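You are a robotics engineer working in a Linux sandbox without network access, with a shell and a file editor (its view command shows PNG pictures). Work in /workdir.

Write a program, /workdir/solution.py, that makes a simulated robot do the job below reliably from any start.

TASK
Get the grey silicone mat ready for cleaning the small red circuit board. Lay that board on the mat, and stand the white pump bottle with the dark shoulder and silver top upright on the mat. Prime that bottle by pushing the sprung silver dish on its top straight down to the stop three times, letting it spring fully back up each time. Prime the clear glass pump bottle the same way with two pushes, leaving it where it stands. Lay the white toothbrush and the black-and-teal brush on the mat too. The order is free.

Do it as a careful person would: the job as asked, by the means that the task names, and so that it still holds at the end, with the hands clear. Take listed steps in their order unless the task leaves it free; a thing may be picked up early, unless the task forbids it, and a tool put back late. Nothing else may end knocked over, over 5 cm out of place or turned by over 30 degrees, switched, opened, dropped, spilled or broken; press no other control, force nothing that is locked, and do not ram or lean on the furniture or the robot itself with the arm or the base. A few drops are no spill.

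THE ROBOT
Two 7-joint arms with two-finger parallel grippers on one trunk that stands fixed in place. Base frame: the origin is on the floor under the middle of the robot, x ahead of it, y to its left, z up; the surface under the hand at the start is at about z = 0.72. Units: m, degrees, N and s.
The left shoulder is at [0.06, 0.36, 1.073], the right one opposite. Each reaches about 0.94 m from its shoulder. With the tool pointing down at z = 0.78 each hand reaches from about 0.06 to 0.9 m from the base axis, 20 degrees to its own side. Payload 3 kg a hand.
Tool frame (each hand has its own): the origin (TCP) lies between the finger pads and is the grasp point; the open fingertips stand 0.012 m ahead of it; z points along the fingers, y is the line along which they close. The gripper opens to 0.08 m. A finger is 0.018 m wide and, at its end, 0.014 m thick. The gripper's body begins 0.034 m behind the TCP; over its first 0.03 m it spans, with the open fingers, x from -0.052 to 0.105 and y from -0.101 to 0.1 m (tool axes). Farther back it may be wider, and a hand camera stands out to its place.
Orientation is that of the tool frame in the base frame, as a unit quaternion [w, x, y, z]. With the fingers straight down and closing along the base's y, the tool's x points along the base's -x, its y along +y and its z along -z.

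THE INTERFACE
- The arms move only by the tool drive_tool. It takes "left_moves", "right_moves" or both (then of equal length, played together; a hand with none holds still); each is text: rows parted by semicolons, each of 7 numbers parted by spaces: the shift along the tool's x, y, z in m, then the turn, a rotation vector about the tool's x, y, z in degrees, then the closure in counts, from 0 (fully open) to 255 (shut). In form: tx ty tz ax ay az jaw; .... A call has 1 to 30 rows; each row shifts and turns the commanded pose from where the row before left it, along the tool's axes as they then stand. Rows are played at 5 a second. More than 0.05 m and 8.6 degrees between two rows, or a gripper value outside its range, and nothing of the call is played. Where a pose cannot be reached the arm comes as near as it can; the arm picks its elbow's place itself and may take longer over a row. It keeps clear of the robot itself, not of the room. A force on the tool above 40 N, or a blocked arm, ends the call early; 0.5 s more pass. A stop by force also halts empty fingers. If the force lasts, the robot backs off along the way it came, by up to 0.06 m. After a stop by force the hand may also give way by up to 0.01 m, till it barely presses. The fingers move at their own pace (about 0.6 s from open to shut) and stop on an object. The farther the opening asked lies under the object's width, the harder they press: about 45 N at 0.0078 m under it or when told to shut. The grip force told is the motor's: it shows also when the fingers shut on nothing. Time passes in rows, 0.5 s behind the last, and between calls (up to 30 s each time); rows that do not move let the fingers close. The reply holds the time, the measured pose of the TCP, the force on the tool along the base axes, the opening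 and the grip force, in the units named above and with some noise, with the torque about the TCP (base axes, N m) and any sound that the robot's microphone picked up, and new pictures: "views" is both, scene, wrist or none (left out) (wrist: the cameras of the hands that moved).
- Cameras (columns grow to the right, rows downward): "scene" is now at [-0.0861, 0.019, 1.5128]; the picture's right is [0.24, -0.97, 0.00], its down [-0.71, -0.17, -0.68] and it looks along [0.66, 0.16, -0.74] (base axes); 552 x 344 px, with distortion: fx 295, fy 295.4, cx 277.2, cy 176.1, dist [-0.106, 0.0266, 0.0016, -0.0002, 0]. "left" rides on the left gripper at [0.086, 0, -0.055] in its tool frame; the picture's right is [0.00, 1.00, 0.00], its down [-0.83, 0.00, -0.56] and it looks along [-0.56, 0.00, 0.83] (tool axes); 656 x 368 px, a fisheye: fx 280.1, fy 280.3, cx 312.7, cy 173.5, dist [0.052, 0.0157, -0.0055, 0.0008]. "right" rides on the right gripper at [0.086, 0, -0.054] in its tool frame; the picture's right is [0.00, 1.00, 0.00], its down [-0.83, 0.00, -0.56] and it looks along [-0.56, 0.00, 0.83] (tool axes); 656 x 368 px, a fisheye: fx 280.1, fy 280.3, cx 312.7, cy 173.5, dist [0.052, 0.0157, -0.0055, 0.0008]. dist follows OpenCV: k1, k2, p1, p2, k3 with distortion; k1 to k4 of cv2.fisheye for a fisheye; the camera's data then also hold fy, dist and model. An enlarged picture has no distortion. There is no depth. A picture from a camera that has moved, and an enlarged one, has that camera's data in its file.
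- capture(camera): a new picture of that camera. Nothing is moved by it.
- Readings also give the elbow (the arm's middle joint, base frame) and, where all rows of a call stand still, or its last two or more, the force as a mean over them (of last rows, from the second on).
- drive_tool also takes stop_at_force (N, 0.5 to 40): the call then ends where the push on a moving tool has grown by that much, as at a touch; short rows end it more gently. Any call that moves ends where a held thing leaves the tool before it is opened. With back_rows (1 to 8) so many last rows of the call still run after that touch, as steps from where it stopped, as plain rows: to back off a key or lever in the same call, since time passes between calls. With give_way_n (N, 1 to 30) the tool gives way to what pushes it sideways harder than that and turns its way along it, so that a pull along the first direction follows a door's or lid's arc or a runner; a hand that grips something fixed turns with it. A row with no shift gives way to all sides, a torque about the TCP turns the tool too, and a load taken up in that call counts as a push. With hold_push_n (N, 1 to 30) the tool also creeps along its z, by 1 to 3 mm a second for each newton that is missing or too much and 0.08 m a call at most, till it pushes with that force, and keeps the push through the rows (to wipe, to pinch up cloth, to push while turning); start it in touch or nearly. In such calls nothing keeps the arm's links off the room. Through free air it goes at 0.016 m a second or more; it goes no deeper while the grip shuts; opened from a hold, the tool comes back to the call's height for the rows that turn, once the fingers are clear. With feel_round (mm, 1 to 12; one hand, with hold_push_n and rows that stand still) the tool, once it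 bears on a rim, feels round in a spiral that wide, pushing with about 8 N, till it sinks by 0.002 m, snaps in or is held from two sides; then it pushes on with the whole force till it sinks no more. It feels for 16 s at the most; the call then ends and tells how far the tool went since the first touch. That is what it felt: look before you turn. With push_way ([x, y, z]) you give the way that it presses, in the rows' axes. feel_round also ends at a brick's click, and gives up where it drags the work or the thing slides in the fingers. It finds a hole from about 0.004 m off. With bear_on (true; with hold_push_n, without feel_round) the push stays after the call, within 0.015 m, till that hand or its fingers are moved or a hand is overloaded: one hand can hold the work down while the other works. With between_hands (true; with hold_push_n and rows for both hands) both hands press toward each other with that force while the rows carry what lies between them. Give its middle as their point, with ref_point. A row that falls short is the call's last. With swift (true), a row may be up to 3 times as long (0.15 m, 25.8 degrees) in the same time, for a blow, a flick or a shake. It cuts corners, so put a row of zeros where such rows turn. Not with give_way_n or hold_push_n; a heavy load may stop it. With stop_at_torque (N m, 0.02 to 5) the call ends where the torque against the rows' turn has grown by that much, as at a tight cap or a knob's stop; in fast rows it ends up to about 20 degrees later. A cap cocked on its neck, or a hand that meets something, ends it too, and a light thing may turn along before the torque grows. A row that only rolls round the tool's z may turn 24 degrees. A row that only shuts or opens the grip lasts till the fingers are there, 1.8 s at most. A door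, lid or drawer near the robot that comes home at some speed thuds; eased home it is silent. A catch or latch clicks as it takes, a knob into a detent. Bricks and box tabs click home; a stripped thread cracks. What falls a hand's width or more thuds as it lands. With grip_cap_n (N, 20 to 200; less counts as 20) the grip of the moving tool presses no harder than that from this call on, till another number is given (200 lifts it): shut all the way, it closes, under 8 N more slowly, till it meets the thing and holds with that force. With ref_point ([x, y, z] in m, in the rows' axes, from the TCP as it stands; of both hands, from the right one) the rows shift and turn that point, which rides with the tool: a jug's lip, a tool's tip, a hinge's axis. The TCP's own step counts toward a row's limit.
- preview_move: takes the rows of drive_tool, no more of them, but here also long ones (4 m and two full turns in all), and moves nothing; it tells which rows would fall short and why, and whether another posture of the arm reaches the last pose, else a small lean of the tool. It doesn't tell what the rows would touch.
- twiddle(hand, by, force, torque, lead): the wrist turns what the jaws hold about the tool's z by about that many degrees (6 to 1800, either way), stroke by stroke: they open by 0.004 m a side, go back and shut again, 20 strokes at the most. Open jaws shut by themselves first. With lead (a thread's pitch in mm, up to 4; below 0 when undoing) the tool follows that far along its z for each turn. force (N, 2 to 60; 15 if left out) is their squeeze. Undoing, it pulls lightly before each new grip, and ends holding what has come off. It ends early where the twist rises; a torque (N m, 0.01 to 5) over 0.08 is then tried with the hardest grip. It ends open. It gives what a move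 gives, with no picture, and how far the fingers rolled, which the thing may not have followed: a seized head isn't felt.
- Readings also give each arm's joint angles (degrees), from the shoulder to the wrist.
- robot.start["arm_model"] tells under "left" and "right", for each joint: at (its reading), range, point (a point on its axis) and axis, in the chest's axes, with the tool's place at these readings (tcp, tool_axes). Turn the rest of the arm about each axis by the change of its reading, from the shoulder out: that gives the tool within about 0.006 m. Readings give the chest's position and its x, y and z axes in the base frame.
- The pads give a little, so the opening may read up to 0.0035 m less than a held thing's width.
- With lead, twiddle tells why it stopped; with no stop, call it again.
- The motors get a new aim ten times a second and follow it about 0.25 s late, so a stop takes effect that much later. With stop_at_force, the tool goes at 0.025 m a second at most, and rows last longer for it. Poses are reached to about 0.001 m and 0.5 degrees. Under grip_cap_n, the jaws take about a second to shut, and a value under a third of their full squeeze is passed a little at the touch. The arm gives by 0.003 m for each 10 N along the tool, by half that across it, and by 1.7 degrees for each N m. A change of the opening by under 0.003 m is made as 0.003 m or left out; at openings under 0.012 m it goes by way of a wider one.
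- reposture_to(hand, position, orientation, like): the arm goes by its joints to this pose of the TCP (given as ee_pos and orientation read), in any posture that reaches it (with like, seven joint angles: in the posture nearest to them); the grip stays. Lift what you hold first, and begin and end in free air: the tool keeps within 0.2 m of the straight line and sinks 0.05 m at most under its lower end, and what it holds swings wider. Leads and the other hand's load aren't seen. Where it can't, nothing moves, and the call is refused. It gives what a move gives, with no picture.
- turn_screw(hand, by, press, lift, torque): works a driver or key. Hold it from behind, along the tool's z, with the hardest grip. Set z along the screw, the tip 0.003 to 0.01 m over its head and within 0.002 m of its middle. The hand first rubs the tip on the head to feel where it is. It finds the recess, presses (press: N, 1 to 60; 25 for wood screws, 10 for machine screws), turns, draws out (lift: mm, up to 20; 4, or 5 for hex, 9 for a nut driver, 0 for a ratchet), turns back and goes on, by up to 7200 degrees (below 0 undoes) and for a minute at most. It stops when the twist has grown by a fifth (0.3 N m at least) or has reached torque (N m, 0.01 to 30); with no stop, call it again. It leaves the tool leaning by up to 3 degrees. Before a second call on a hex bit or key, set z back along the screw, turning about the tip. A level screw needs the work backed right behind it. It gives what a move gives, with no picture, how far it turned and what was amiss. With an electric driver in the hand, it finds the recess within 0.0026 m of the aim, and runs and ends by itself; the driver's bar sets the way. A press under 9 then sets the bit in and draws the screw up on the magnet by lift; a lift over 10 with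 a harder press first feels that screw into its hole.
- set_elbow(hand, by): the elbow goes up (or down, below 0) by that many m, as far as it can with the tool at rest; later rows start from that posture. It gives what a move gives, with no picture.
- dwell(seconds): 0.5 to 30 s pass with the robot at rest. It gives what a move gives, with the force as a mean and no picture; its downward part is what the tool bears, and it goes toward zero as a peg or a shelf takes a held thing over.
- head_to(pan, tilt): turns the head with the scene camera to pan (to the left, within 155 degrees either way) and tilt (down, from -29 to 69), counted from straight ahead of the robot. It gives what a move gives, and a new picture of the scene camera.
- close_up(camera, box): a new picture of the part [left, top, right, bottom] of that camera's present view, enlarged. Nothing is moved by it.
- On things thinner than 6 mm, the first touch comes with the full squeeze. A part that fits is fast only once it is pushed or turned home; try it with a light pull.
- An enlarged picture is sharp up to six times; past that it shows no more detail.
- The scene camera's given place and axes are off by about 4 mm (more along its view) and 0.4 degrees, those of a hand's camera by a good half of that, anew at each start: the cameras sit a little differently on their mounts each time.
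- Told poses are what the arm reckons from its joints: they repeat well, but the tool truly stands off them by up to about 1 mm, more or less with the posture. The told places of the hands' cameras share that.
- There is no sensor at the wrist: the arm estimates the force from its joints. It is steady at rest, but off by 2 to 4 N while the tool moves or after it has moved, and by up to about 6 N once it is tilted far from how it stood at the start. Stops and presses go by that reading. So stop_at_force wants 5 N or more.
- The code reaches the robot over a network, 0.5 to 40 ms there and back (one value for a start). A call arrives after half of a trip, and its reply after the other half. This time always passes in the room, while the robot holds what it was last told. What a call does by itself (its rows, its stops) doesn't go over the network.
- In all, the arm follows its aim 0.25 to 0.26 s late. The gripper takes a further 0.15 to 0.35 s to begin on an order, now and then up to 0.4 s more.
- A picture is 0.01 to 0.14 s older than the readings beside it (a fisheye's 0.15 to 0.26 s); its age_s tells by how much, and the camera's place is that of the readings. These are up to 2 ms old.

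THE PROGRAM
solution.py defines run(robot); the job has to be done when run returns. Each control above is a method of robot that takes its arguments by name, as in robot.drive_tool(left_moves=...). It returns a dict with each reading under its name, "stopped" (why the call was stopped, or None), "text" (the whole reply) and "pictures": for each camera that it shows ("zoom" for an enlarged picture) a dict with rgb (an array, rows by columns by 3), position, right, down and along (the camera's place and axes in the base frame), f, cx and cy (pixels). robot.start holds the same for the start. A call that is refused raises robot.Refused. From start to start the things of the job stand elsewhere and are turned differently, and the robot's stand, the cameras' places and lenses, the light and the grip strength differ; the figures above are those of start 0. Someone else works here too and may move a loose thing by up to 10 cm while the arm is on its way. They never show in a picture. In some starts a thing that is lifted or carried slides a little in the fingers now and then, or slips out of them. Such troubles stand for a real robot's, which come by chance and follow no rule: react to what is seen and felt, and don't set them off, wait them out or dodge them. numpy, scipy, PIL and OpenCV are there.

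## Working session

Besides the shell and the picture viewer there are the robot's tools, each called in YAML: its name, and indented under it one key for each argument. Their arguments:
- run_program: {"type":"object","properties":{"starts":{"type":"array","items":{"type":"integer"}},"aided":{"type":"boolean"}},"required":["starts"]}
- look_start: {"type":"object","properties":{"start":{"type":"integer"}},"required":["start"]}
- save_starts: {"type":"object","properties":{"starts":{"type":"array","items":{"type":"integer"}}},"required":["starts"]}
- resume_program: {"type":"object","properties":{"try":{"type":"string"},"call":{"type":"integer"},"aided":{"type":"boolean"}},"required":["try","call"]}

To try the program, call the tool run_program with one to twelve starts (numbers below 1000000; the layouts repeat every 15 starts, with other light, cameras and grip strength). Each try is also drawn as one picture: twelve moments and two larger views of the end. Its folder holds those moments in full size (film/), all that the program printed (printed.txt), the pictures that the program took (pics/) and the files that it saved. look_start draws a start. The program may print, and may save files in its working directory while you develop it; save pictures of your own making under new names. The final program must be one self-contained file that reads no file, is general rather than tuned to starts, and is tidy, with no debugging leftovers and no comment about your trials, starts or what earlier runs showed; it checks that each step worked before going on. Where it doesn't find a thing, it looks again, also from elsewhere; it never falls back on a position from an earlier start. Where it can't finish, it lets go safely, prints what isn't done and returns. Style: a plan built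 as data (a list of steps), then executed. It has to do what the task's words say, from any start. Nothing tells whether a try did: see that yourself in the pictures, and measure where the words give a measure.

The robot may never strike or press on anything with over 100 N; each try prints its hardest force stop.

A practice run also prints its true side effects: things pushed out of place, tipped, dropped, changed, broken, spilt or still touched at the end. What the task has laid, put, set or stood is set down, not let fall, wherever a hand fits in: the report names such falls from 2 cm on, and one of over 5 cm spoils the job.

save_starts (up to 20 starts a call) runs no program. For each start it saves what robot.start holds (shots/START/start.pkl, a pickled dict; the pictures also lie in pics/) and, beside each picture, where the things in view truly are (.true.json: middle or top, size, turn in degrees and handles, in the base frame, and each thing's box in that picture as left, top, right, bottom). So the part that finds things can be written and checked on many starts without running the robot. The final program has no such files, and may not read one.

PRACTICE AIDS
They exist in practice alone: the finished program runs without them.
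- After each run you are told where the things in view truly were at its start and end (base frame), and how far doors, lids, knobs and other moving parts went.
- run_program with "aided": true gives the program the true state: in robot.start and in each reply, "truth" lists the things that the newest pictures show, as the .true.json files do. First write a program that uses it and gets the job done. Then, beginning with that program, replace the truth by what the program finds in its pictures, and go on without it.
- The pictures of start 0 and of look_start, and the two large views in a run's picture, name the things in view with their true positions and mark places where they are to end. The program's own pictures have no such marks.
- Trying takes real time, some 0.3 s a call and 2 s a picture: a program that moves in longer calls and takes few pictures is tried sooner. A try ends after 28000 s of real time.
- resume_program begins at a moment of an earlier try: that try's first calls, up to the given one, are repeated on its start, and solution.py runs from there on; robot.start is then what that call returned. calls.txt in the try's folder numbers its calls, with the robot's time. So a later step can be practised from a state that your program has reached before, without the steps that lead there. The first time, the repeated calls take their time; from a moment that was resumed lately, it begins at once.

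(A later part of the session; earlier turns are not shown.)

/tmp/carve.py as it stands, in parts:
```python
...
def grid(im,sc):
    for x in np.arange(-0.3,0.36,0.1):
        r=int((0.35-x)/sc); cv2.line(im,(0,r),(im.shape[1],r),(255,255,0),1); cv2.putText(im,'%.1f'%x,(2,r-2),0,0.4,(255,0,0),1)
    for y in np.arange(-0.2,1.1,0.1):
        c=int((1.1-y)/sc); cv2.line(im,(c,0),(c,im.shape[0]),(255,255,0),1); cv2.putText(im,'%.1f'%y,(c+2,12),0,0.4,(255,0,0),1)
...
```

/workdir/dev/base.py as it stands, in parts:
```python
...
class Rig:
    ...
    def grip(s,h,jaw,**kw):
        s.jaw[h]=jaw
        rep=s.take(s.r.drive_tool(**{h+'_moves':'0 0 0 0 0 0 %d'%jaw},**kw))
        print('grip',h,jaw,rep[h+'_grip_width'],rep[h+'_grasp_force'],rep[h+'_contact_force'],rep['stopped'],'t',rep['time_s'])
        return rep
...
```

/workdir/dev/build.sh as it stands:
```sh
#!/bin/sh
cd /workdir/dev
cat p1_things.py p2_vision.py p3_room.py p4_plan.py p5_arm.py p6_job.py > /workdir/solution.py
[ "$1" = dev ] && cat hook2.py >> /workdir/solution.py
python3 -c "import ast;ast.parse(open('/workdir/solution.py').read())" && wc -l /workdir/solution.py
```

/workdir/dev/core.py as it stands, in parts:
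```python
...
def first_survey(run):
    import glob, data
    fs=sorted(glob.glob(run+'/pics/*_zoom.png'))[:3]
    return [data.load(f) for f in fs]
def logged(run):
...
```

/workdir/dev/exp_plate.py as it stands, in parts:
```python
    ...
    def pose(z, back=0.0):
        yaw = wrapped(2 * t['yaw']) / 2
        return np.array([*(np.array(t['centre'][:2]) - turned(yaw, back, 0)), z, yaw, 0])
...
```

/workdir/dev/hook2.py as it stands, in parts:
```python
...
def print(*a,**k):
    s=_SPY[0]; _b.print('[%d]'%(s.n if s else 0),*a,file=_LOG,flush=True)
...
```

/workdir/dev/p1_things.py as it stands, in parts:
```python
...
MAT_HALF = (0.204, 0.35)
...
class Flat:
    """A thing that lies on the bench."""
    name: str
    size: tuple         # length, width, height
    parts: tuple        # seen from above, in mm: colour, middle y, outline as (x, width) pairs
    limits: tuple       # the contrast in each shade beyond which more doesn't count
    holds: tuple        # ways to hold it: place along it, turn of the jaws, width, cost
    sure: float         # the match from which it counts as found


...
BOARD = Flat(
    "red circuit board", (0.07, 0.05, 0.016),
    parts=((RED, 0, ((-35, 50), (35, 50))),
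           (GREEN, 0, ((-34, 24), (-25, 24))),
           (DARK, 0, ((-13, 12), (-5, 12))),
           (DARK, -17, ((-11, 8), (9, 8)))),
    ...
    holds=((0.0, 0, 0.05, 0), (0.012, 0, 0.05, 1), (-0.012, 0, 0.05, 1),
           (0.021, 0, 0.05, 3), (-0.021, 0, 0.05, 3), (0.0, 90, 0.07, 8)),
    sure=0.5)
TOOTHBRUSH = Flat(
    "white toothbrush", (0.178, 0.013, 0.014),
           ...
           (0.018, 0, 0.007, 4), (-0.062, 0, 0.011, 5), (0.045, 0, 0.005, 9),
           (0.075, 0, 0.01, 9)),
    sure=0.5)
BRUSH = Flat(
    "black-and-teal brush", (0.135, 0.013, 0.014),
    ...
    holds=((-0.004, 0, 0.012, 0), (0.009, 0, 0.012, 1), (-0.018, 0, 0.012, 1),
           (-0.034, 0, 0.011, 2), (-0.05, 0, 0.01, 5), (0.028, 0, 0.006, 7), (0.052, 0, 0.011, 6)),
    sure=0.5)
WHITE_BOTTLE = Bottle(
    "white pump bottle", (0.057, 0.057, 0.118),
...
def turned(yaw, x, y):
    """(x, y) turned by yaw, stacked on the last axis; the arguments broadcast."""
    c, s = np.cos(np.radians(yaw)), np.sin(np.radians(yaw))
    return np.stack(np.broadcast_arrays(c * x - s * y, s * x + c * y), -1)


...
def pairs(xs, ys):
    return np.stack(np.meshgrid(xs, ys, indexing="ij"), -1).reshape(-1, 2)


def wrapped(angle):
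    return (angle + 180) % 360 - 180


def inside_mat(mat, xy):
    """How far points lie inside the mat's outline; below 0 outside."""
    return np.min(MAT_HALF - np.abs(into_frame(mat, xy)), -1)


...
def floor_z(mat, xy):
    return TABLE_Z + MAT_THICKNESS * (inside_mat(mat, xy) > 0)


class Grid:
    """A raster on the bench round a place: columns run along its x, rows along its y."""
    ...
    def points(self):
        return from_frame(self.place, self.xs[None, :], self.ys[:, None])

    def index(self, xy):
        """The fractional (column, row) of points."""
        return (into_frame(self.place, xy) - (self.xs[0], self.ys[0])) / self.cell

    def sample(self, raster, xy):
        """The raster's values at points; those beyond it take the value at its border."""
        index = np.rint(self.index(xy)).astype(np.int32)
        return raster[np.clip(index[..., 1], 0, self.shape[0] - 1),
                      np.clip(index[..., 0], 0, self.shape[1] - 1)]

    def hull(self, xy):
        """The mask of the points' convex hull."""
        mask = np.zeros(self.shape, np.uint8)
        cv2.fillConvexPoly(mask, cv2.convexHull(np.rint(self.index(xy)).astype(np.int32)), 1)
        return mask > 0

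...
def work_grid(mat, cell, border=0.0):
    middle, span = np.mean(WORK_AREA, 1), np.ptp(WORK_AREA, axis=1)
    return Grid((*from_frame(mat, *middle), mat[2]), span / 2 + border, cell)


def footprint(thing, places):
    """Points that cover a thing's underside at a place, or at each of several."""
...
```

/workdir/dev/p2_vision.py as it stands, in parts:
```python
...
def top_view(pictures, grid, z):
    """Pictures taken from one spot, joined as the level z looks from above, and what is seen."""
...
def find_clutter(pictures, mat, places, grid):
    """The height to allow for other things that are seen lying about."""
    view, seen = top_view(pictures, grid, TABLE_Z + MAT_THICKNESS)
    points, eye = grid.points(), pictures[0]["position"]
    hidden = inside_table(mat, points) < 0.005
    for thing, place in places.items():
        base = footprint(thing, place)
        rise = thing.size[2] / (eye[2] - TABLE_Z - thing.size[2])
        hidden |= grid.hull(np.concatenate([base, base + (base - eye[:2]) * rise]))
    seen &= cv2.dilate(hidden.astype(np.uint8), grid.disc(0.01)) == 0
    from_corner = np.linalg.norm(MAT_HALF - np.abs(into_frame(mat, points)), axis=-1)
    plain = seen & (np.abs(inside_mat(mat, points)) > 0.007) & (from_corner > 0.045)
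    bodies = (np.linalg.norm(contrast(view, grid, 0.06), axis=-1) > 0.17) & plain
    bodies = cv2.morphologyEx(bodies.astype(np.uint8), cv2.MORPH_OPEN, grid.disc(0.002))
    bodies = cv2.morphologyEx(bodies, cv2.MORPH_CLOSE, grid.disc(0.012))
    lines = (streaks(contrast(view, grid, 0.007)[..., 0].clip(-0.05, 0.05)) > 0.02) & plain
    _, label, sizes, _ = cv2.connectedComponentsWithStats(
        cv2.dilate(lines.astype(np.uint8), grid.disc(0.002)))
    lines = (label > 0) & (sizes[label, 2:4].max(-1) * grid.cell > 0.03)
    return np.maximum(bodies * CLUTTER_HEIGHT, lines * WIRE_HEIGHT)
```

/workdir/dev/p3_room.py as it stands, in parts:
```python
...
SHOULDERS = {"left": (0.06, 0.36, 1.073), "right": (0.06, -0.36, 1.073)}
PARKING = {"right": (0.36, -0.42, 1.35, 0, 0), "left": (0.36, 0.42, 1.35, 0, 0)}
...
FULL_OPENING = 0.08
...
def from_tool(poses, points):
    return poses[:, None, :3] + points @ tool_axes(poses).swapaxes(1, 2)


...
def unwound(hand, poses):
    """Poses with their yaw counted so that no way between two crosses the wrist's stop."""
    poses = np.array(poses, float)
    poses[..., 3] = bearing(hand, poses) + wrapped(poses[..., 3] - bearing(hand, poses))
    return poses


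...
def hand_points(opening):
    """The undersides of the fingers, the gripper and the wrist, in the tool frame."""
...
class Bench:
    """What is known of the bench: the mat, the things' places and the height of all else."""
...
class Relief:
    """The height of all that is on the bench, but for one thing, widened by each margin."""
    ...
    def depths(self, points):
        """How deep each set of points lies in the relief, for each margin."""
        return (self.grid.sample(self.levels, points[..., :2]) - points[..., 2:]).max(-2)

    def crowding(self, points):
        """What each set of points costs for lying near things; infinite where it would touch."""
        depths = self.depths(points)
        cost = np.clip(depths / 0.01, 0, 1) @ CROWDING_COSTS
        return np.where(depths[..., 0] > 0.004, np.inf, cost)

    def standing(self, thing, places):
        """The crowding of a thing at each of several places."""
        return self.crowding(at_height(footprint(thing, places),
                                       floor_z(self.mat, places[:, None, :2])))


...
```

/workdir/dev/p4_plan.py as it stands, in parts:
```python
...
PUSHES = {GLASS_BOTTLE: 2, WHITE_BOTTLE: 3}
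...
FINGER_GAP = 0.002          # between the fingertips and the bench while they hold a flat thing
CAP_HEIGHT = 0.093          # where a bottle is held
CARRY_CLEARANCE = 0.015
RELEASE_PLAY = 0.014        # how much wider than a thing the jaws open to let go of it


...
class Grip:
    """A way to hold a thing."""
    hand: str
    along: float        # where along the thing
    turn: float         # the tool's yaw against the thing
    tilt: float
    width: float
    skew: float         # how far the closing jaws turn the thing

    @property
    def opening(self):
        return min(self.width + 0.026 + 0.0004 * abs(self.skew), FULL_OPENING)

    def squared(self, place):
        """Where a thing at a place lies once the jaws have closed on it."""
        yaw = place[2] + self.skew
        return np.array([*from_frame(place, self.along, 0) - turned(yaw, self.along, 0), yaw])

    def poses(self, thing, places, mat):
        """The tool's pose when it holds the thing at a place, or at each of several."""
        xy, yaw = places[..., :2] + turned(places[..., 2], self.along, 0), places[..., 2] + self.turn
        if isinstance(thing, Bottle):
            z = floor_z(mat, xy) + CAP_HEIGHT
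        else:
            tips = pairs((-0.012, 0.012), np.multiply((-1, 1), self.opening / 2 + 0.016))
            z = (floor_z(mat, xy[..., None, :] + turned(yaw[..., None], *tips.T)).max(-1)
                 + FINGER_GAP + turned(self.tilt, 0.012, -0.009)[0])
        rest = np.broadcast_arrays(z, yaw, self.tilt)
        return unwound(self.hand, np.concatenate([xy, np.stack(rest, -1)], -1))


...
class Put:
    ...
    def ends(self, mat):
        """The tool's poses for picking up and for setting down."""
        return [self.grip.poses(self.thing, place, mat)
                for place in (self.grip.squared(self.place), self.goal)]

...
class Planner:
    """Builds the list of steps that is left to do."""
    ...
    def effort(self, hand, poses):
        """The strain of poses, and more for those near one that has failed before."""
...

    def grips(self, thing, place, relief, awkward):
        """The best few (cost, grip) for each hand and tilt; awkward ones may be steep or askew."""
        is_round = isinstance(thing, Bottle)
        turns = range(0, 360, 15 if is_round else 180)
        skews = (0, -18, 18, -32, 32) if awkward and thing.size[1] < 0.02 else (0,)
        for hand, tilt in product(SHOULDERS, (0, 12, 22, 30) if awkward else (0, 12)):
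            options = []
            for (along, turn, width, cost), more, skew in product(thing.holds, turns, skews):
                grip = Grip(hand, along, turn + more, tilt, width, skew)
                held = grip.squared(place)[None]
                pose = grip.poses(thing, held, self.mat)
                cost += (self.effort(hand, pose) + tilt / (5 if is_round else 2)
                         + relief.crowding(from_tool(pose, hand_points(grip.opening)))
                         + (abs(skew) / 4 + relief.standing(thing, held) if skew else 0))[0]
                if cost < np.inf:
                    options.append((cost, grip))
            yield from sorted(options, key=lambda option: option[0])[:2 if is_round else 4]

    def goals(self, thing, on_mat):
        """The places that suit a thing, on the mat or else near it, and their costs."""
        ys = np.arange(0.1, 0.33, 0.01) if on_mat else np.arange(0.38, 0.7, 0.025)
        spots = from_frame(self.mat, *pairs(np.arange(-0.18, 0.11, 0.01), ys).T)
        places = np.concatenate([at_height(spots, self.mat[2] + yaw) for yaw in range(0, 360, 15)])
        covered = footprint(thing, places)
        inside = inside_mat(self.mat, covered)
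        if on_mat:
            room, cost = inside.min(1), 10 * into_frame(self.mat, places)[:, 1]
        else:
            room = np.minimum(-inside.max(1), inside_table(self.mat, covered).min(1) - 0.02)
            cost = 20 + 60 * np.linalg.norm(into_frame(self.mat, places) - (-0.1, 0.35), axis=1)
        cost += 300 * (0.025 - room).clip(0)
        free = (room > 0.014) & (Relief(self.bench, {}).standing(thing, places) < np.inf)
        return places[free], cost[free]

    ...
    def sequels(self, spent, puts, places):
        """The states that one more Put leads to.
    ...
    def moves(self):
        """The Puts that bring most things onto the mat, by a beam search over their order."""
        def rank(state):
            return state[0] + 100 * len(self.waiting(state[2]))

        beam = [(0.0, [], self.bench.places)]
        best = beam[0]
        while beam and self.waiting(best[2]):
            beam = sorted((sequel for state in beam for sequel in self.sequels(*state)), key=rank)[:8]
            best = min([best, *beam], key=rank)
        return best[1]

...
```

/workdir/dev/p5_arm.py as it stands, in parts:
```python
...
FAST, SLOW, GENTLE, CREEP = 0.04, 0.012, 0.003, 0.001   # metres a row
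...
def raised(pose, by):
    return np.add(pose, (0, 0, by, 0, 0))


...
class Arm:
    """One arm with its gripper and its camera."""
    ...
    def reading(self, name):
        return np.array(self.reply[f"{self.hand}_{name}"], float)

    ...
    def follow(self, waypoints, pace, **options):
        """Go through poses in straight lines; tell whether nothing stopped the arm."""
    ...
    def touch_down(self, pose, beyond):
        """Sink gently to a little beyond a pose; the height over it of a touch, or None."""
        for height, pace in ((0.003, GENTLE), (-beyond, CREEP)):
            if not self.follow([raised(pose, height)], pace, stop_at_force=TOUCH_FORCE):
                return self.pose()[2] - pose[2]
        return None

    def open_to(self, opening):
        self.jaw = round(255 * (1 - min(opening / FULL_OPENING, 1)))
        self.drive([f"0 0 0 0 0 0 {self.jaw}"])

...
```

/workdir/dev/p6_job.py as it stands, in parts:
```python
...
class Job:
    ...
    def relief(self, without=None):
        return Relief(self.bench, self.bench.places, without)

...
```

View /workdir/runs/013_start1/pics/012_zoom.png

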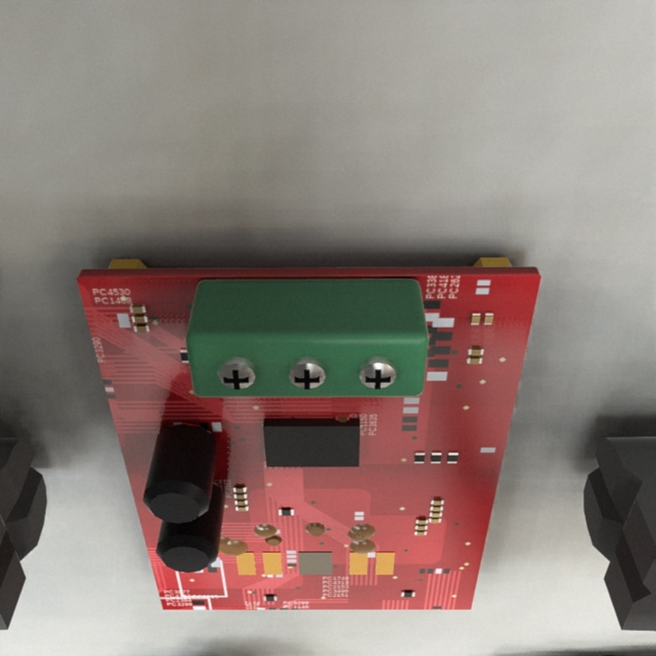

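```bash
cd /workdir/dev; cat core.py; cat t_stress2.py; cat t_case.py
```

```text
import os
_d=os.path.dirname(os.path.abspath(__file__))
exec(''.join(open(_d+'/'+f).read() for f in ('p1_things.py','p2_vision.py','p3_room.py','p4_plan.py','p5_arm.py','p6_job.py')))
def first_survey(run):
    import glob, data
    fs=sorted(glob.glob(run+'/pics/*_zoom.png'))[:3]
    return [data.load(f) for f in fs]
def logged(run):
    import re
    L=open(run+'/log.txt').read().split('\n'); places={}
    key={'board':BOARD,'toothbrush':TOOTHBRUSH,'brush':BRUSH,'white':WHITE_BOTTLE,'glass':GLASS_BOTTLE}
    for l in L:
        m=re.search(r'loc (\w+) \d+ \d+ [\d.]+ \[(.*?)\]',l)
        if m: places[key[m[1]]]=np.array(m[2].split(),float)
        m=re.search(r'PLAN .*mat \[(.*?)\]',l)
        if m: return np.array(m[1].split(),float),places
from core import *
import core, sys, glob, time
from multiprocessing import Pool
cv2.setNumThreads(1)
runs=sorted(glob.glob('../runs/010_start*')+glob.glob('../runs/009_start2[59]')+glob.glob('../runs/009_start26'))
def one(run):
    rng=np.random.default_rng(int(run[-2:])); out=[]
    pics=first_survey(run); mat,places=logged(run)
    bench=Bench(mat,places,[pics]); pl=Planner(bench,[])
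    for k in range(int(sys.argv[1])):
        thing=TO_MAT[k%4]
        rel=Relief(bench,places,thing)
        for _ in range(1000):
            p=places[thing]+np.array([*turned(rng.uniform(0,360),rng.uniform(0.04,0.1),0),0])
            fp=footprint(thing,p)
            if rel.depths(at_height(fp,floor_z(mat,fp))[None])[0,0]<0.004 and inside_table(mat,fp).min()>0.005: break
        now={thing:p,GLASS_BOTTLE:places[GLASS_BOTTLE]}
        rel=Relief(bench,now,thing)
        n=[len(list(pl.grips(thing,p,rel,t))) for t in (False,True)]
        out.append((run[-7:],thing.name,np.round(into_frame(mat,p),3).tolist(),round(p[2]),n))
    return out
if __name__=='__main__':
    with Pool(2) as P: R=sum(P.map(one,runs,1),[])
    print(len(R),'steep only',sum(r[4][0]==0 and r[4][1]>0 for r in R))
    for r in R:
        if not any(r[4]): print(r)
from core import *
import sys
run,name,x,y,yaw=sys.argv[1],sys.argv[2],*map(float,sys.argv[3:6])
thing={'b':BOARD,'t':TOOTHBRUSH,'r':BRUSH,'w':WHITE_BOTTLE}[name]
pics=first_survey(run); mat,places=logged(run); bench=Bench(mat,places,[pics])
p=np.array([*from_frame(mat,x,y),yaw]); bench.places={thing:p,GLASS_BOTTLE:places[GLASS_BOTTLE]}
rel=Relief(bench,bench.places,thing)
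for hand in SHOULDERS:
  for tilt in (0,10,20,30):
    for along,turn,width,c in thing.holds:
      r=[]
      for more in range(0,360,15 if name=='w' else 180):
        g=Grip(hand,along,turn+more,tilt,width); pose=g.poses(thing,p[None],mat)
        r.append('%s/%.0f'%('%.0f'%strain(hand,pose)[0] if strain(hand,pose)[0]<np.inf else '-',1000*rel.depths(from_tool(pose,hand_points(g.opening)))[0,0]))
      print(hand,tilt,along,' '.join(r))
h=np.clip(bench.heights*2500,0,255).astype(np.uint8); im=np.stack([h]*3,-1); im[bench.grid.hull(footprint(thing,p))]=(0,0,255)
cv2.imwrite('/tmp/v.png',cv2.resize(im[70:-70,70:-40],None,fx=2,fy=2))
```

```bash
cd /workdir/dev; cat > t_edge.py <<'E'
from core import *
ims=[]
for run in ('../runs/010_start32','../runs/010_start35'):
    pics=first_survey(run); mat,places=logged(run); bench=Bench(mat,places,[pics])
    g=Grid((*places[BOARD][:2],0),(0.16,0.16),0.0007)
    v,_=top_view(pics,g,0.723)
    l=np.exp(v[...,0]); rg=v[...,1]; by=v[...,2]
    r=v[...,0]+rg/2-by/3; gg=v[...,0]-rg/2-by/3; b=v[...,0]+2*by/3
    im=np.clip(np.exp(np.stack([b,gg,r],-1))-10,0,255).astype(np.uint8)
    h=bench.grid.sample(bench.heights,g.points())
    im2=np.stack([np.clip(h*6000,0,255).astype(np.uint8)]*3,-1)
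    for t,p in places.items(): im2[g.hull(footprint(t,p))]=(0,0,255)
    ims.append(np.hstack([im,im2]))
    rel=Relief(bench,places,BOARD)
    print(run,places[BOARD],mat)
    for along,turn,width,c in BOARD.holds:
        for op in (0.076,0.066):
            gr=Grip('right',along,turn,0,width,0); pose=gr.poses(BOARD,places[BOARD][None],mat)
            print(along,turn,op,np.round(pose[0,2],4),rel.crowding(from_tool(pose,hand_points(max(op,width+0.01)))),np.round(rel.depths(from_tool(pose,hand_points(max(op,width+0.01))))*1000))
cv2.imwrite('/tmp/v.png',np.vstack(ims))
E
python3 t_edge.py
```

```text
../runs/010_start32 [ 4.71e-01 -7.60e-02  1.64e+02] [ 0.601 -0.475 -0.25 ]
0.0 0 0.076 0.737 [inf] [[23. 23. 23. 23.]]
0.0 0 0.066 0.737 [inf] [[23. 23. 23. 23.]]
0.012 0 0.076 0.737 [inf] [[23. 23. 23. 23.]]
0.012 0 0.066 0.737 [inf] [[23. 23. 23. 23.]]
-0.012 0 0.076 0.737 [inf] [[23. 23. 23. 23.]]
-0.012 0 0.066 0.737 [10.5] [[-2. 23. 23. 23.]]
0.021 0 0.076 0.737 [inf] [[23. 23. 23. 23.]]
0.021 0 0.066 0.737 [inf] [[23. 23. 23. 23.]]
-0.021 0 0.076 0.737 [2.5] [[-2. -2. 23. 23.]]
-0.021 0 0.066 0.737 [2.5] [[-2. -2. 23. 23.]]
0.0 90 0.076 0.734 [0.5] [[-2. -2. -2. 26.]]
0.0 90 0.066 0.734 [0.5] [[-2. -2. -2. 26.]]
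../runs/010_start35 [ 5.16e-01 -8.40e-02  9.60e+01] [ 0.6   -0.477 -0.333]
0.0 0 0.076 0.734 [inf] [[26. 26. 26. 26.]]
0.0 0 0.066 0.734 [inf] [[26. 26. 26. 26.]]
0.012 0 0.076 0.734 [inf] [[26. 26. 26. 26.]]
0.012 0 0.066 0.734 [inf] [[26. 26. 26. 26.]]
-0.012 0 0.076 0.734 [inf] [[26. 26. 26. 26.]]
-0.012 0 0.066 0.734 [inf] [[26. 26. 26. 26.]]
0.021 0 0.076 0.734 [inf] [[26. 26. 26. 26.]]
0.021 0 0.066 0.734 [inf] [[26. 26. 26. 26.]]
-0.021 0 0.076 0.734 [inf] [[26. 26. 26. 26.]]
-0.021 0 0.066 0.734 [inf] [[26. 26. 26. 26.]]
0.0 90 0.076 0.737 [0.5] [[-2. -2. -2. 23.]]
0.0 90 0.066 0.737 [0.5] [[-2. -2. -2. 23.]]
```

View /tmp/v.png

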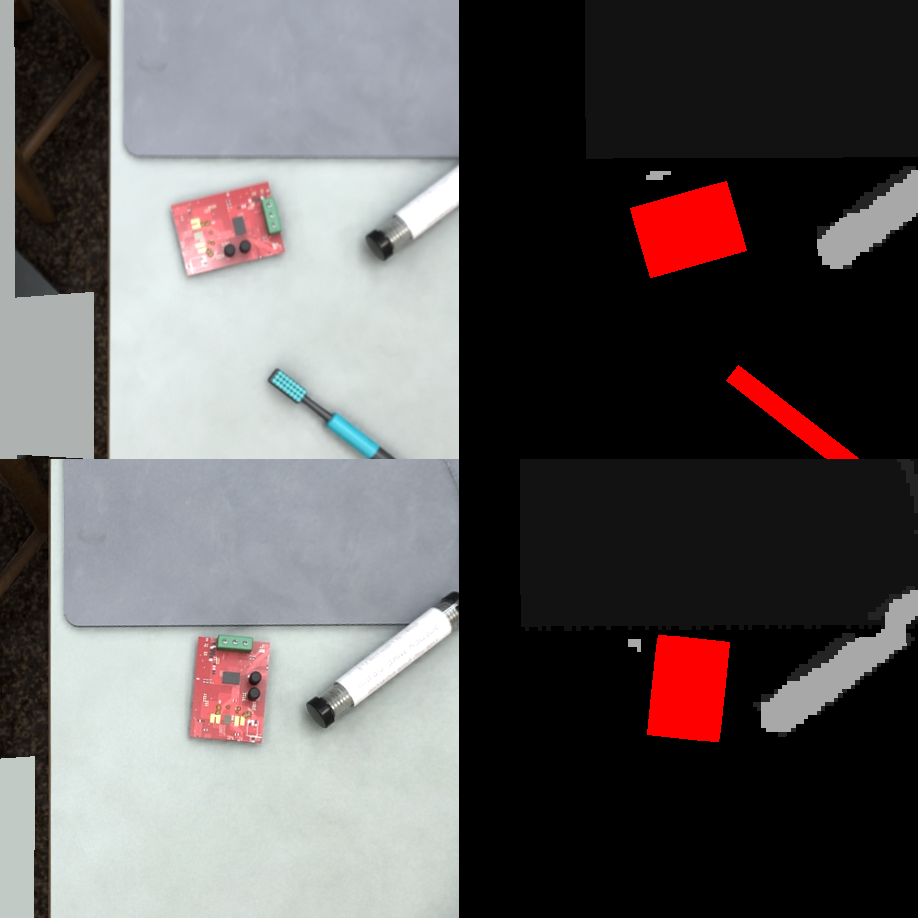

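```bash
cd /workdir/dev; cat > exp_plate.py <<'E'


def run(robot):
    np.set_printoptions(suppress=True, precision=4)
    arms = {h: Arm(robot, h) for h in PARKING}
    arms['left'].follow([np.array(PARKING['left'], float)], FAST)
    arm = arms['right']
    def truth(rep):
        for t in rep.get('truth', []):
            if t['name'] == 'charger board': return t
    t = truth(robot.start); print(t)
    def pose(z, side=0.0):
        yaw = wrapped(2 * (t['yaw']+90)) / 2
        return np.array([*(np.array(t['centre'][:2]) - turned(yaw, side, 0)), z, yaw, 0])
    arm.follow([pose(0.93)], FAST)
    arm.follow([pose(0.79)], FAST / 2)
    for z, side in ((0.734,0),(0.734,0.003),(0.734,-0.003),(0.7335,0),(0.733,0),(0.7345,0),(0.735,0)):
        t = truth(robot.capture(camera='right')) or t
        arm.open_to(0.08)
        arm.follow([pose(0.76,side)], SLOW)
        arm.touch_down(pose(z,side), 0)
        arm.open_to(0)
        p = arm.pose(); w = arm.reading('grip_width')
        ok = arm.follow([raised(p, 0.015)], GENTLE*2) and arm.follow([raised(p, 0.015)+(-0.05,0,0,20,0), raised(p,0.015)], SLOW)
        t2 = truth(robot.capture(camera='right'))
        print(z, p[2], w, ok, arm.reading('grip_width'), t2 and (t2['centre'], t2['yaw'], t2['tilt']))
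        arm.follow([p], GENTLE)
        arm.open_to(0.08)
        arm.follow([pose(0.79)], SLOW)
E
cat p1_things.py p2_vision.py p3_room.py p4_plan.py p5_arm.py exp_plate.py > ../solution.py
```

```text
(no output)
```

run_program:
  starts: [1]
  aided: true

```text
start 1: the program ran to its end; ended at 112 s after 87 calls; force stops 0; side effects: none; picture: runs/014_start1/film.png
truly, at the start (base frame, m): charger board middle [0.559, 0.011, 0.728], turned -8.0 degrees; silicone work mat middle [0.651, -0.426, 0.722], turned -90.0 degrees; alcohol pump bottle middle [0.748, 0.104, 0.766], turned -127.0 degrees; pump bottle dish middle [0.748, 0.104, 0.835], slid to -0.0 (shut 0.0, open 0.006); glass dispenser dish middle [0.785, -0.185, 0.841], slid to -0.0 (shut 0.0, open 0.006); cleaning toothbrush middle [0.638, 0.123, 0.727], turned 85.0 degrees; detail brush middle [0.629, 0.284, 0.727], turned 147.0 degrees; video microscope middle [0.521, -0.534, 1.011], slid to -0.0 (shut -0.02, open 0.02); zoom ring middle [0.513, -0.529, 0.943], turned to 0.0 degrees (shut 0.0, open 120.0); ring light lead middle [0.59, -0.494, 0.902]; focus knob middle [0.638, -0.511, 0.993], turned to -0.3 degrees (shut -180.0, open 180.0); microscope head arm middle [0.673, -0.486, 0.951], turned to -0.0 degrees (shut -35.0, open 35.0); camera power lead middle [0.559, -0.577, 1.089]; ring light knob middle [0.483, -0.559, 0.867], turned to 180.0 degrees (shut 0.0, open 270.0); microscope boom link middle [0.775, -0.437, 0.95], turned to -0.0 degrees (shut -18.0, open 4.0); solder wire middle [0.65, -0.237, 0.725]
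truly, at the end (base frame, m): charger board middle [0.566, 0.012, 0.728], turned -9.0 degrees; silicone work mat middle [0.651, -0.426, 0.722], turned -90.0 degrees; alcohol pump bottle middle [0.748, 0.104, 0.766], turned -127.0 degrees; pump bottle dish middle [0.748, 0.104, 0.835], slid to -0.0 (shut 0.0, open 0.006); glass dispenser dish middle [0.785, -0.185, 0.841], slid to -0.0 (shut 0.0, open 0.006); cleaning toothbrush middle [0.638, 0.123, 0.727], turned 85.0 degrees; detail brush middle [0.629, 0.284, 0.727], turned 147.0 degrees; solder wire tube middle [0.671, -0.048, 0.733], turned 52.0 degrees; pump bottle pump cap middle [0.748, 0.104, 0.811], turned -127.0 degrees; solder wire middle [0.65, -0.237, 0.725]; glass dispenser pump cap middle [0.785, -0.185, 0.817], turned -110.0 degrees; glass alcohol dispenser middle [0.785, -0.185, 0.771], turned -110.0 degrees; elbow lock knob middle [0.887, -0.164, 0.782], turned to 0.0 degrees (shut 0.0, open 180.0); microscope elbow middle [0.915, -0.15, 0.822], turned to 0.0 degrees (shut -40.0, open 6.0); microscope boom middle [0.861, -0.272, 0.92], turned to 0.0 degrees (shut -4.0, open 18.0); hot air power switch middle [0.976, 0.173, 0.745], turned to -12.0 degrees (shut -12.0, open 12.0)
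truly, parts that move: pump bottle dish slides from 0 (shut) to 6 (open) mm: -0 at the start, -0 to -0 on the way, -0 at the end; glass dispenser dish slides from 0 (shut) to 6 (open) mm: -0 at the start, -0 to -0 on the way, -0 at the end; video microscope slides from -20 (shut) to 20 (open) mm: -0 at the start, -0 to -0 on the way, -0 at the end; zoom ring turns from 0 (shut) to 120 (open) degrees: 0 at the start, 0 to 0 on the way, 0 at the end; focus knob turns from -180 (shut) to 180 (open) degrees: -0.3 at the start, -0.3 to -0.3 on the way, -0.3 at the end; microscope head arm turns from -35 (shut) to 35 (open) degrees: -0 at the start, -0 to -0 on the way, -0 at the end; ring light knob turns from 0 (shut) to 270 (open) degrees: 180 at the start, 180 to 180 on the way, 180 at the end; microscope boom link turns from -18 (shut) to 4 (open) degrees: -0 at the start, -0 to -0 on the way, -0 at the end
{'name': 'charger board', 'centre': [0.559, 0.011, 0.728], 'size': [0.07, 0.05, 0.016], 'yaw': -8.0, 'tilt': 0, 'foot_top_z': [0.72, 0.735]}
0.734 0.734 0.0693 True 0.0693 ([0.56, 0.011, 0.743], -8.0, 1)
0.734 0.7337 0.0691 True 0.0691 ([0.561, 0.011, 0.744], -8.0, 1)
0.734 0.7335 0.0691 True 0.0691 ([0.561, 0.011, 0.743], -8.0, 0)
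0.7335 0.7336 0.0691 True 0.0691 ([0.562, 0.011, 0.743], -8.0, 0)
0.733 0.733 0.0691 True 0.0691 ([0.564, 0.01, 0.743], -8.0, 0)
0.7345 0.7346 0.0691 True 0.0691 ([0.564, 0.011, 0.742], -8.0, 0)
0.735 0.7352 0.0691 True 0.0691 ([0.565, 0.012, 0.743], -8.0, 0)
```

```bash
cd /workdir/dev; python3 - <<'E'
import re
def sub(f,a,b):
    s=open(f).read(); assert s.count(a)==1,(f,a,s.count(a)); open(f,'w').write(s.replace(a,b))
sub('p2_vision.py','''    from_corner = np.linalg.norm(MAT_HALF''','''    for ground in (inside_mat(mat, points) > 0, inside_mat(mat, points) <= 0):
        if (ground & seen).any():       # level out the step between the mat and the table
            view[ground] -= np.median(view[ground & seen], 0)
    from_corner = np.linalg.norm(MAT_HALF''')
sub('p1_things.py','''    sure: float         # the match from which it counts as found
''','''    step_cost: float    # what it costs to take it off the table with a finger over the mat
    sure: float         # the match from which it counts as found
''')
sub('p1_things.py','''(0.0, 90, 0.07, 8)),
    sure''','''(0.0, 90, 0.07, 8)),
    step_cost=45,       # the fingers would close too high for its thin plate
    sure''')
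sub('p1_things.py','''           (0.075, 0, 0.01, 9)),
    sure''','''           (0.075, 0, 0.01, 9)),
    step_cost=2,
    sure''')
sub('p1_things.py','''(0.052, 0, 0.011, 6)),
    sure''','''(0.052, 0, 0.011, 6)),
    step_cost=2,
    sure''')
sub('p4_plan.py','''    def poses(self, thing, places, mat):
        """The tool's pose when it holds the thing at a place, or at each of several."""
        xy, yaw = places[..., :2] + turned(places[..., 2], self.along, 0), places[..., 2] + self.turn
        if isinstance(thing, Bottle):
            z = floor_z(mat, xy) + CAP_HEIGHT
        else:
            tips = pairs((-0.012, 0.012), np.multiply((-1, 1), self.opening / 2 + 0.016))
            z = (floor_z(mat, xy[..., None, :] + turned(yaw[..., None], *tips.T)).max(-1)
                 + FINGER_GAP + turned(self.tilt, 0.012, -0.009)[0])
        rest = np.broadcast_arrays(z, yaw, self.tilt)
        return unwound(self.hand, np.concatenate([xy, np.stack(rest, -1)], -1))
''','''    def floor(self, places, mat):
        """The highest floor under the open fingertips, with the thing at each of the places."""
        tips = pairs((-0.012, 0.012), np.multiply((-1, 1), self.opening / 2 + 0.016))
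        tips = turned(self.turn, *tips.T) + (self.along, 0)
        return floor_z(mat, places[..., None, :2] + turned(places[..., 2:], *tips.T)).max(-1)

    def poses(self, thing, places, mat):
        """The tool's pose when it holds the thing at a place, or at each of several."""
        xy = places[..., :2] + turned(places[..., 2], self.along, 0)
        if isinstance(thing, Bottle):
            z = floor_z(mat, xy) + CAP_HEIGHT
        else:
            z = self.floor(places, mat) + FINGER_GAP + turned(self.tilt, 0.012, -0.009)[0]
        rest = np.broadcast_arrays(z, places[..., 2] + self.turn, self.tilt)
        return unwound(self.hand, np.concatenate([xy, np.stack(rest, -1)], -1))
''')
sub('p4_plan.py','''                         + (abs(skew) / 4 + relief.standing(thing, held) if skew else 0))[0]
''','''                         + (abs(skew) / 4 + relief.standing(thing, held) if skew else 0))[0]
                if not is_round and grip.floor(held[0], self.mat) > floor_z(self.mat, place[:2]):
                    cost += thing.step_cost
''')
sub('p4_plan.py','''            beam = sorted((sequel for state in beam for sequel in self.sequels(*state)), key=rank)[:8]
''','''            sequels = (sequel for state in beam for sequel in self.sequels(*state))
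            beam = sorted(sequels, key=rank)[:8]
''')
E
cat > t_maps.py <<'E'
from core import *
import glob
from multiprocessing import Pool
cv2.setNumThreads(1)
runs=sorted(glob.glob('../runs/010_start*')+glob.glob('../runs/009_start2[0569]'),key=lambda r:int(r.split('start')[1])%15)
def one(run):
    pics=first_survey(run); mat,places=logged(run); bench=Bench(mat,places,[pics])
    g=work_grid(mat,0.002)
    v,_=top_view(pics,g,0.723); rg=v[...,1]; by=v[...,2]
    im=np.clip(np.exp(np.stack([v[...,0]+2*by/3,v[...,0]-rg/2-by/3,v[...,0]+rg/2-by/3],-1))-10,0,255).astype(np.uint8)
    f=work_grid(mat,0.001); h=f.sample(find_clutter(pics,mat,places,f),g.points())
    im[h>0.01]=im[h>0.01]//2+np.uint8([0,0,127]); m=(h>0)&(h<0.01); im[m]=im[m]//2+np.uint8([0,127,0])
    cv2.putText(im,run[-2:],(5,20),0,0.7,(0,255,255),2)
    plan=Planner(bench,[]).plan(dict(PUSHES))
    return im,[run[-7:]]+[(s.grip,round(float(s.ends(mat)[0][2]),4)) for s in plan if s.thing is BOARD]+[len(plan)]
with Pool(2) as P: R=P.map(one,runs,1)
for r in R: print(*r[1])
ims=[r[0] for r in R]
cv2.imwrite('/tmp/v.png',np.vstack([np.hstack(ims[:8]),np.hstack(ims[8:16])]))
E
time python3 t_maps.py
```

```text
start30 (Grip(hand='right', along=0.012, turn=0, tilt=0, width=0.05, skew=0), 0.734) 6
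start31 (Grip(hand='right', along=0.0, turn=0, tilt=0, width=0.05, skew=0), 0.734) 6
start32 (Grip(hand='left', along=0.0, turn=90, tilt=0, width=0.07, skew=0), 0.734) 6
start33 (Grip(hand='left', along=0.0, turn=0, tilt=0, width=0.05, skew=0), 0.734) 6
start34 (Grip(hand='right', along=0.0, turn=180, tilt=0, width=0.05, skew=0), 0.734) 6
start35 (Grip(hand='left', along=0.0, turn=270, tilt=0, width=0.07, skew=0), 0.737) 6
start20 (Grip(hand='right', along=-0.021, turn=0, tilt=0, width=0.05, skew=0), 0.734) 6
start36 (Grip(hand='left', along=0.0, turn=180, tilt=0, width=0.05, skew=0), 0.734) 6
start37 (Grip(hand='right', along=0.0, turn=0, tilt=0, width=0.05, skew=0), 0.734) 6
start38 (Grip(hand='right', along=0.0, turn=0, tilt=0, width=0.05, skew=0), 0.734) 6
start39 (Grip(hand='right', along=0.0, turn=0, tilt=0, width=0.05, skew=0), 0.734) 6
start25 (Grip(hand='right', along=0.0, turn=0, tilt=0, width=0.05, skew=0), 0.734) 6
start26 (Grip(hand='right', along=0.0, turn=180, tilt=0, width=0.05, skew=0), 0.734) 6
start42 (Grip(hand='left', along=0.0, turn=0, tilt=0, width=0.05, skew=0), 0.734) 6
start43 (Grip(hand='right', along=0.0, turn=180, tilt=0, width=0.05, skew=0), 0.734) 6
start29 (Grip(hand='right', along=0.0, turn=0, tilt=0, width=0.05, skew=0), 0.734) 6
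real	3m20.162s
user	6m18.486s
sys	0m2.403s
```

View /tmp/v.png

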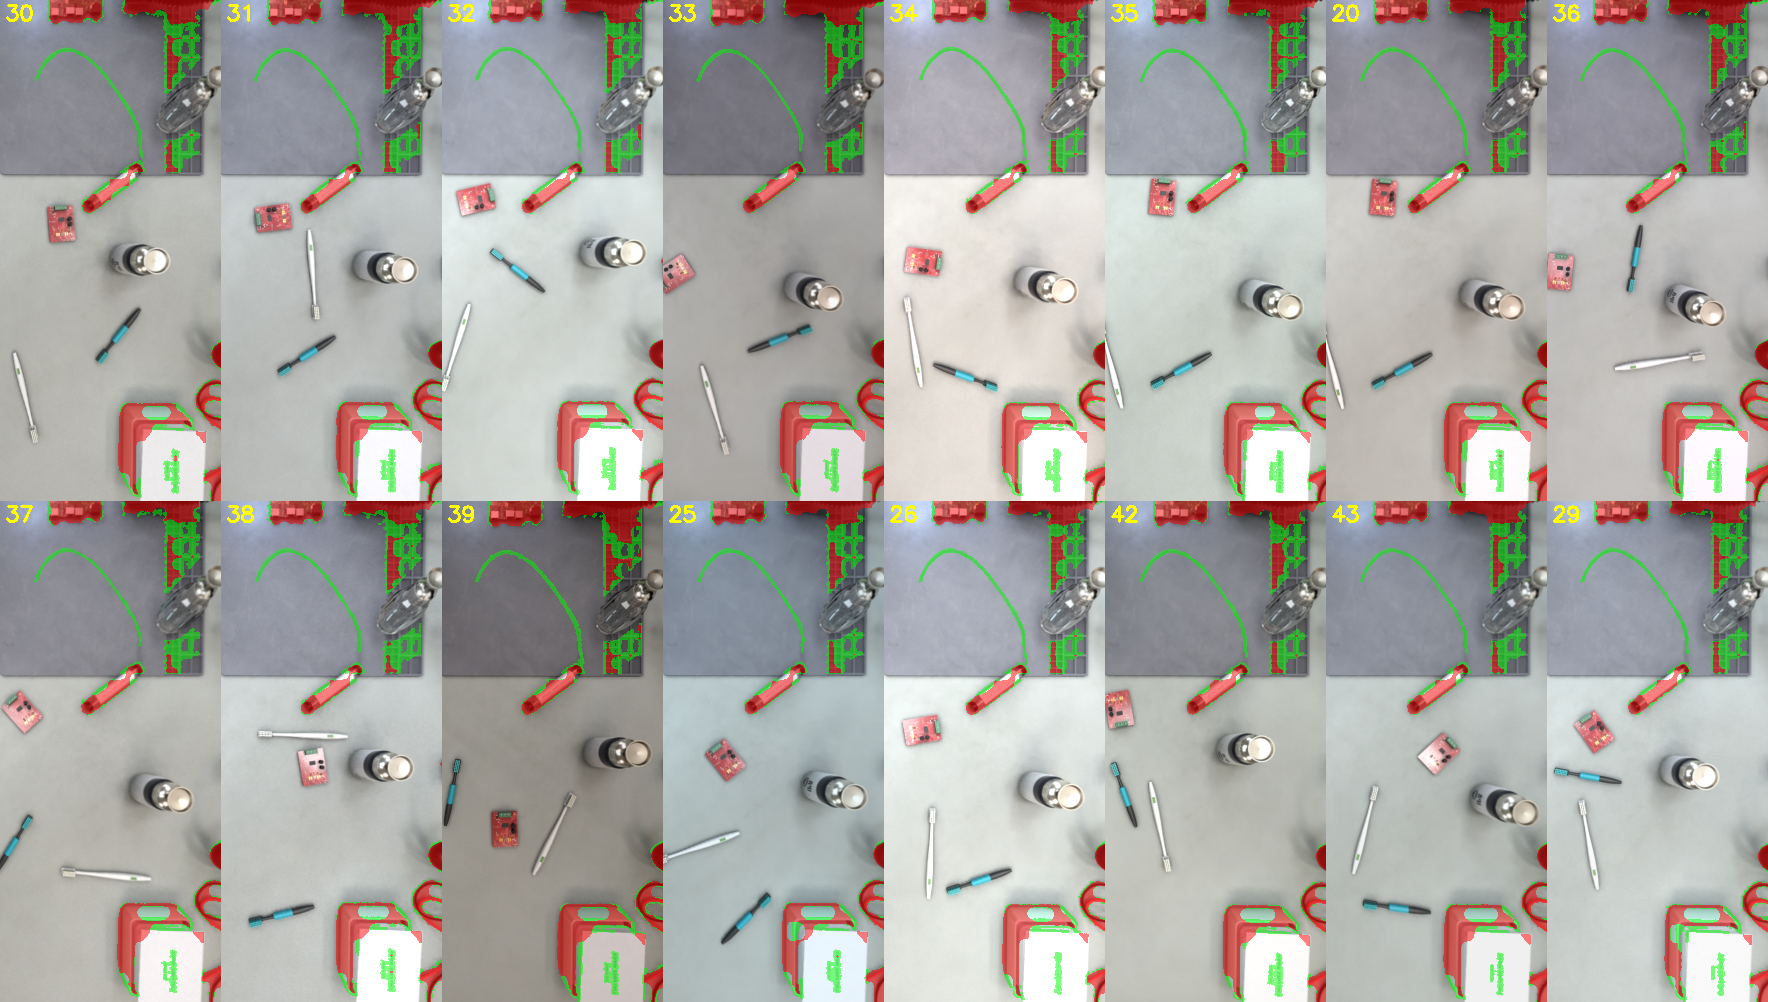

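```bash
cd /workdir/dev; python3 - <<'E'
def sub(f,a,b):
    s=open(f).read(); assert s.count(a)==1,(f,a,s.count(a)); open(f,'w').write(s.replace(a,b))
sub('p4_plan.py','''RELEASE_PLAY = 0.014        # how much wider than a thing the jaws open to let go of it
''','''GRIP_PLAYS = {0.026: 0, 0.016: 7}   # how much wider than a thing the jaws may open, and the cost
RELEASE_PLAY = 0.014        # how much wider they open to let go of it
''')
sub('p4_plan.py','''    skew: float         # how far the closing jaws turn the thing

    @property
    def opening(self):
        return min(self.width + 0.026 + 0.0004 * abs(self.skew), FULL_OPENING)
''','''    play: float
    skew: float         # how far the closing jaws turn the thing

    @property
    def opening(self):
        return min(self.width + self.play + 0.0004 * abs(self.skew), FULL_OPENING)
''')
s=open('p4_plan.py').read()
a=s.index('    def grips(self'); b=s.index('    def goals(self')
s=s[:a]+'''    def grip_cost(self, thing, place, relief, grip):
        held = grip.squared(place)[None]
        pose = grip.poses(thing, held, self.mat)
        cost = (self.effort(grip.hand, pose) + GRIP_PLAYS[grip.play]
                + relief.crowding(from_tool(pose, hand_points(grip.opening))))
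        if isinstance(thing, Bottle):
            return cost[0] + grip.tilt / 5
        if grip.skew:
            cost += abs(grip.skew) / 4 + relief.standing(thing, held)
        cost += thing.step_cost * (grip.floor(held, self.mat) > floor_z(self.mat, place[:2]))
        return cost[0] + grip.tilt / 2

    def grips(self, thing, place, relief, awkward):
        """The best few (cost, grip) for each hand and tilt; awkward ones may be steep or askew."""
        is_round = isinstance(thing, Bottle)
        turns = range(0, 360, 15 if is_round else 180)
        skews = (0, -18, 18, -32, 32) if awkward and thing.size[1] < 0.02 else (0,)
        for hand, tilt in product(SHOULDERS, (0, 12, 22, 30) if awkward else (0, 12)):
            options = []
            for (along, turn, width, cost), more, skew in product(thing.holds, turns, skews):
                grips = [Grip(hand, along, turn + more, tilt, width, play, skew)
                         for play in GRIP_PLAYS]
                costs = [cost + self.grip_cost(thing, place, relief, grip) for grip in grips]
                if min(costs) < np.inf:
                    options.append((min(costs), grips[np.argmin(costs)]))
            yield from sorted(options, key=lambda option: option[0])[:2 if is_round else 4]

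'''+s[b:]
open('p4_plan.py','w').write(s)
E
sed -i 's/\[(s.grip,round(float(s.ends(mat)\[0\]\[2\]),4)) for s in plan if s.thing is BOARD\]/[(s.thing.name[:7],s.grip.hand[0],s.grip.along,s.grip.turn,s.grip.tilt,s.grip.play,round(float(s.ends(mat)[0][2]),4)) for s in plan if isinstance(s,Put) and (s.thing is BOARD or s.grip.play<0.02)]/' t_maps.py; time python3 t_maps.py
```

```text
start30 ('red cir', 'r', 0.012, 0, 0, 0.026, 0.734) 6
start31 ('red cir', 'r', 0.0, 0, 0, 0.026, 0.734) 6
start32 ('red cir', 'l', 0.0, 90, 0, 0.026, 0.734) 6
start33 ('red cir', 'l', 0.0, 0, 0, 0.026, 0.734) 6
start34 ('red cir', 'r', 0.0, 180, 0, 0.026, 0.734) 6
start35 ('red cir', 'l', -0.021, 180, 0, 0.016, 0.734) 6
start20 ('red cir', 'r', -0.021, 0, 0, 0.026, 0.734) 6
start36 ('red cir', 'l', 0.0, 180, 0, 0.026, 0.734) 6
start37 ('red cir', 'r', 0.0, 0, 0, 0.026, 0.734) 6
start38 ('red cir', 'r', 0.0, 0, 0, 0.026, 0.734) 6
start39 ('red cir', 'r', 0.0, 0, 0, 0.026, 0.734) 6
start25 ('red cir', 'r', 0.0, 0, 0, 0.026, 0.734) 6
start26 ('red cir', 'r', 0.0, 180, 0, 0.026, 0.734) 6
start42 ('red cir', 'l', 0.0, 0, 0, 0.026, 0.734) 6
start43 ('red cir', 'r', 0.0, 180, 0, 0.026, 0.734) 6
start29 ('red cir', 'r', 0.0, 0, 0, 0.026, 0.734) 6
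real	3m50.739s
user	7m6.035s
sys	0m2.578s
```

```bash
cd /workdir; grep -n "GRIP_PLAYS\|step_cost" dev/p*.py; dev/build.sh dev
```

```text
dev/p1_things.py:58:    step_cost: float    # what it costs to take it off the table with a finger over the mat
dev/p1_things.py:83:    step_cost=45,       # the fingers would close too high for its thin plate
dev/p1_things.py:95:    step_cost=2,
dev/p1_things.py:106:    step_cost=2,
dev/p4_plan.py:11:GRIP_PLAYS = {0.026: 0, 0.016: 7}   # how much wider than a thing the jaws may open, and the cost
dev/p4_plan.py:120:        cost = (self.effort(grip.hand, pose) + GRIP_PLAYS[grip.play]
dev/p4_plan.py:126:        cost += thing.step_cost * (grip.floor(held, self.mat) > floor_z(self.mat, place[:2]))
dev/p4_plan.py:138:                         for play in GRIP_PLAYS]
1285 /workdir/solution.py
```

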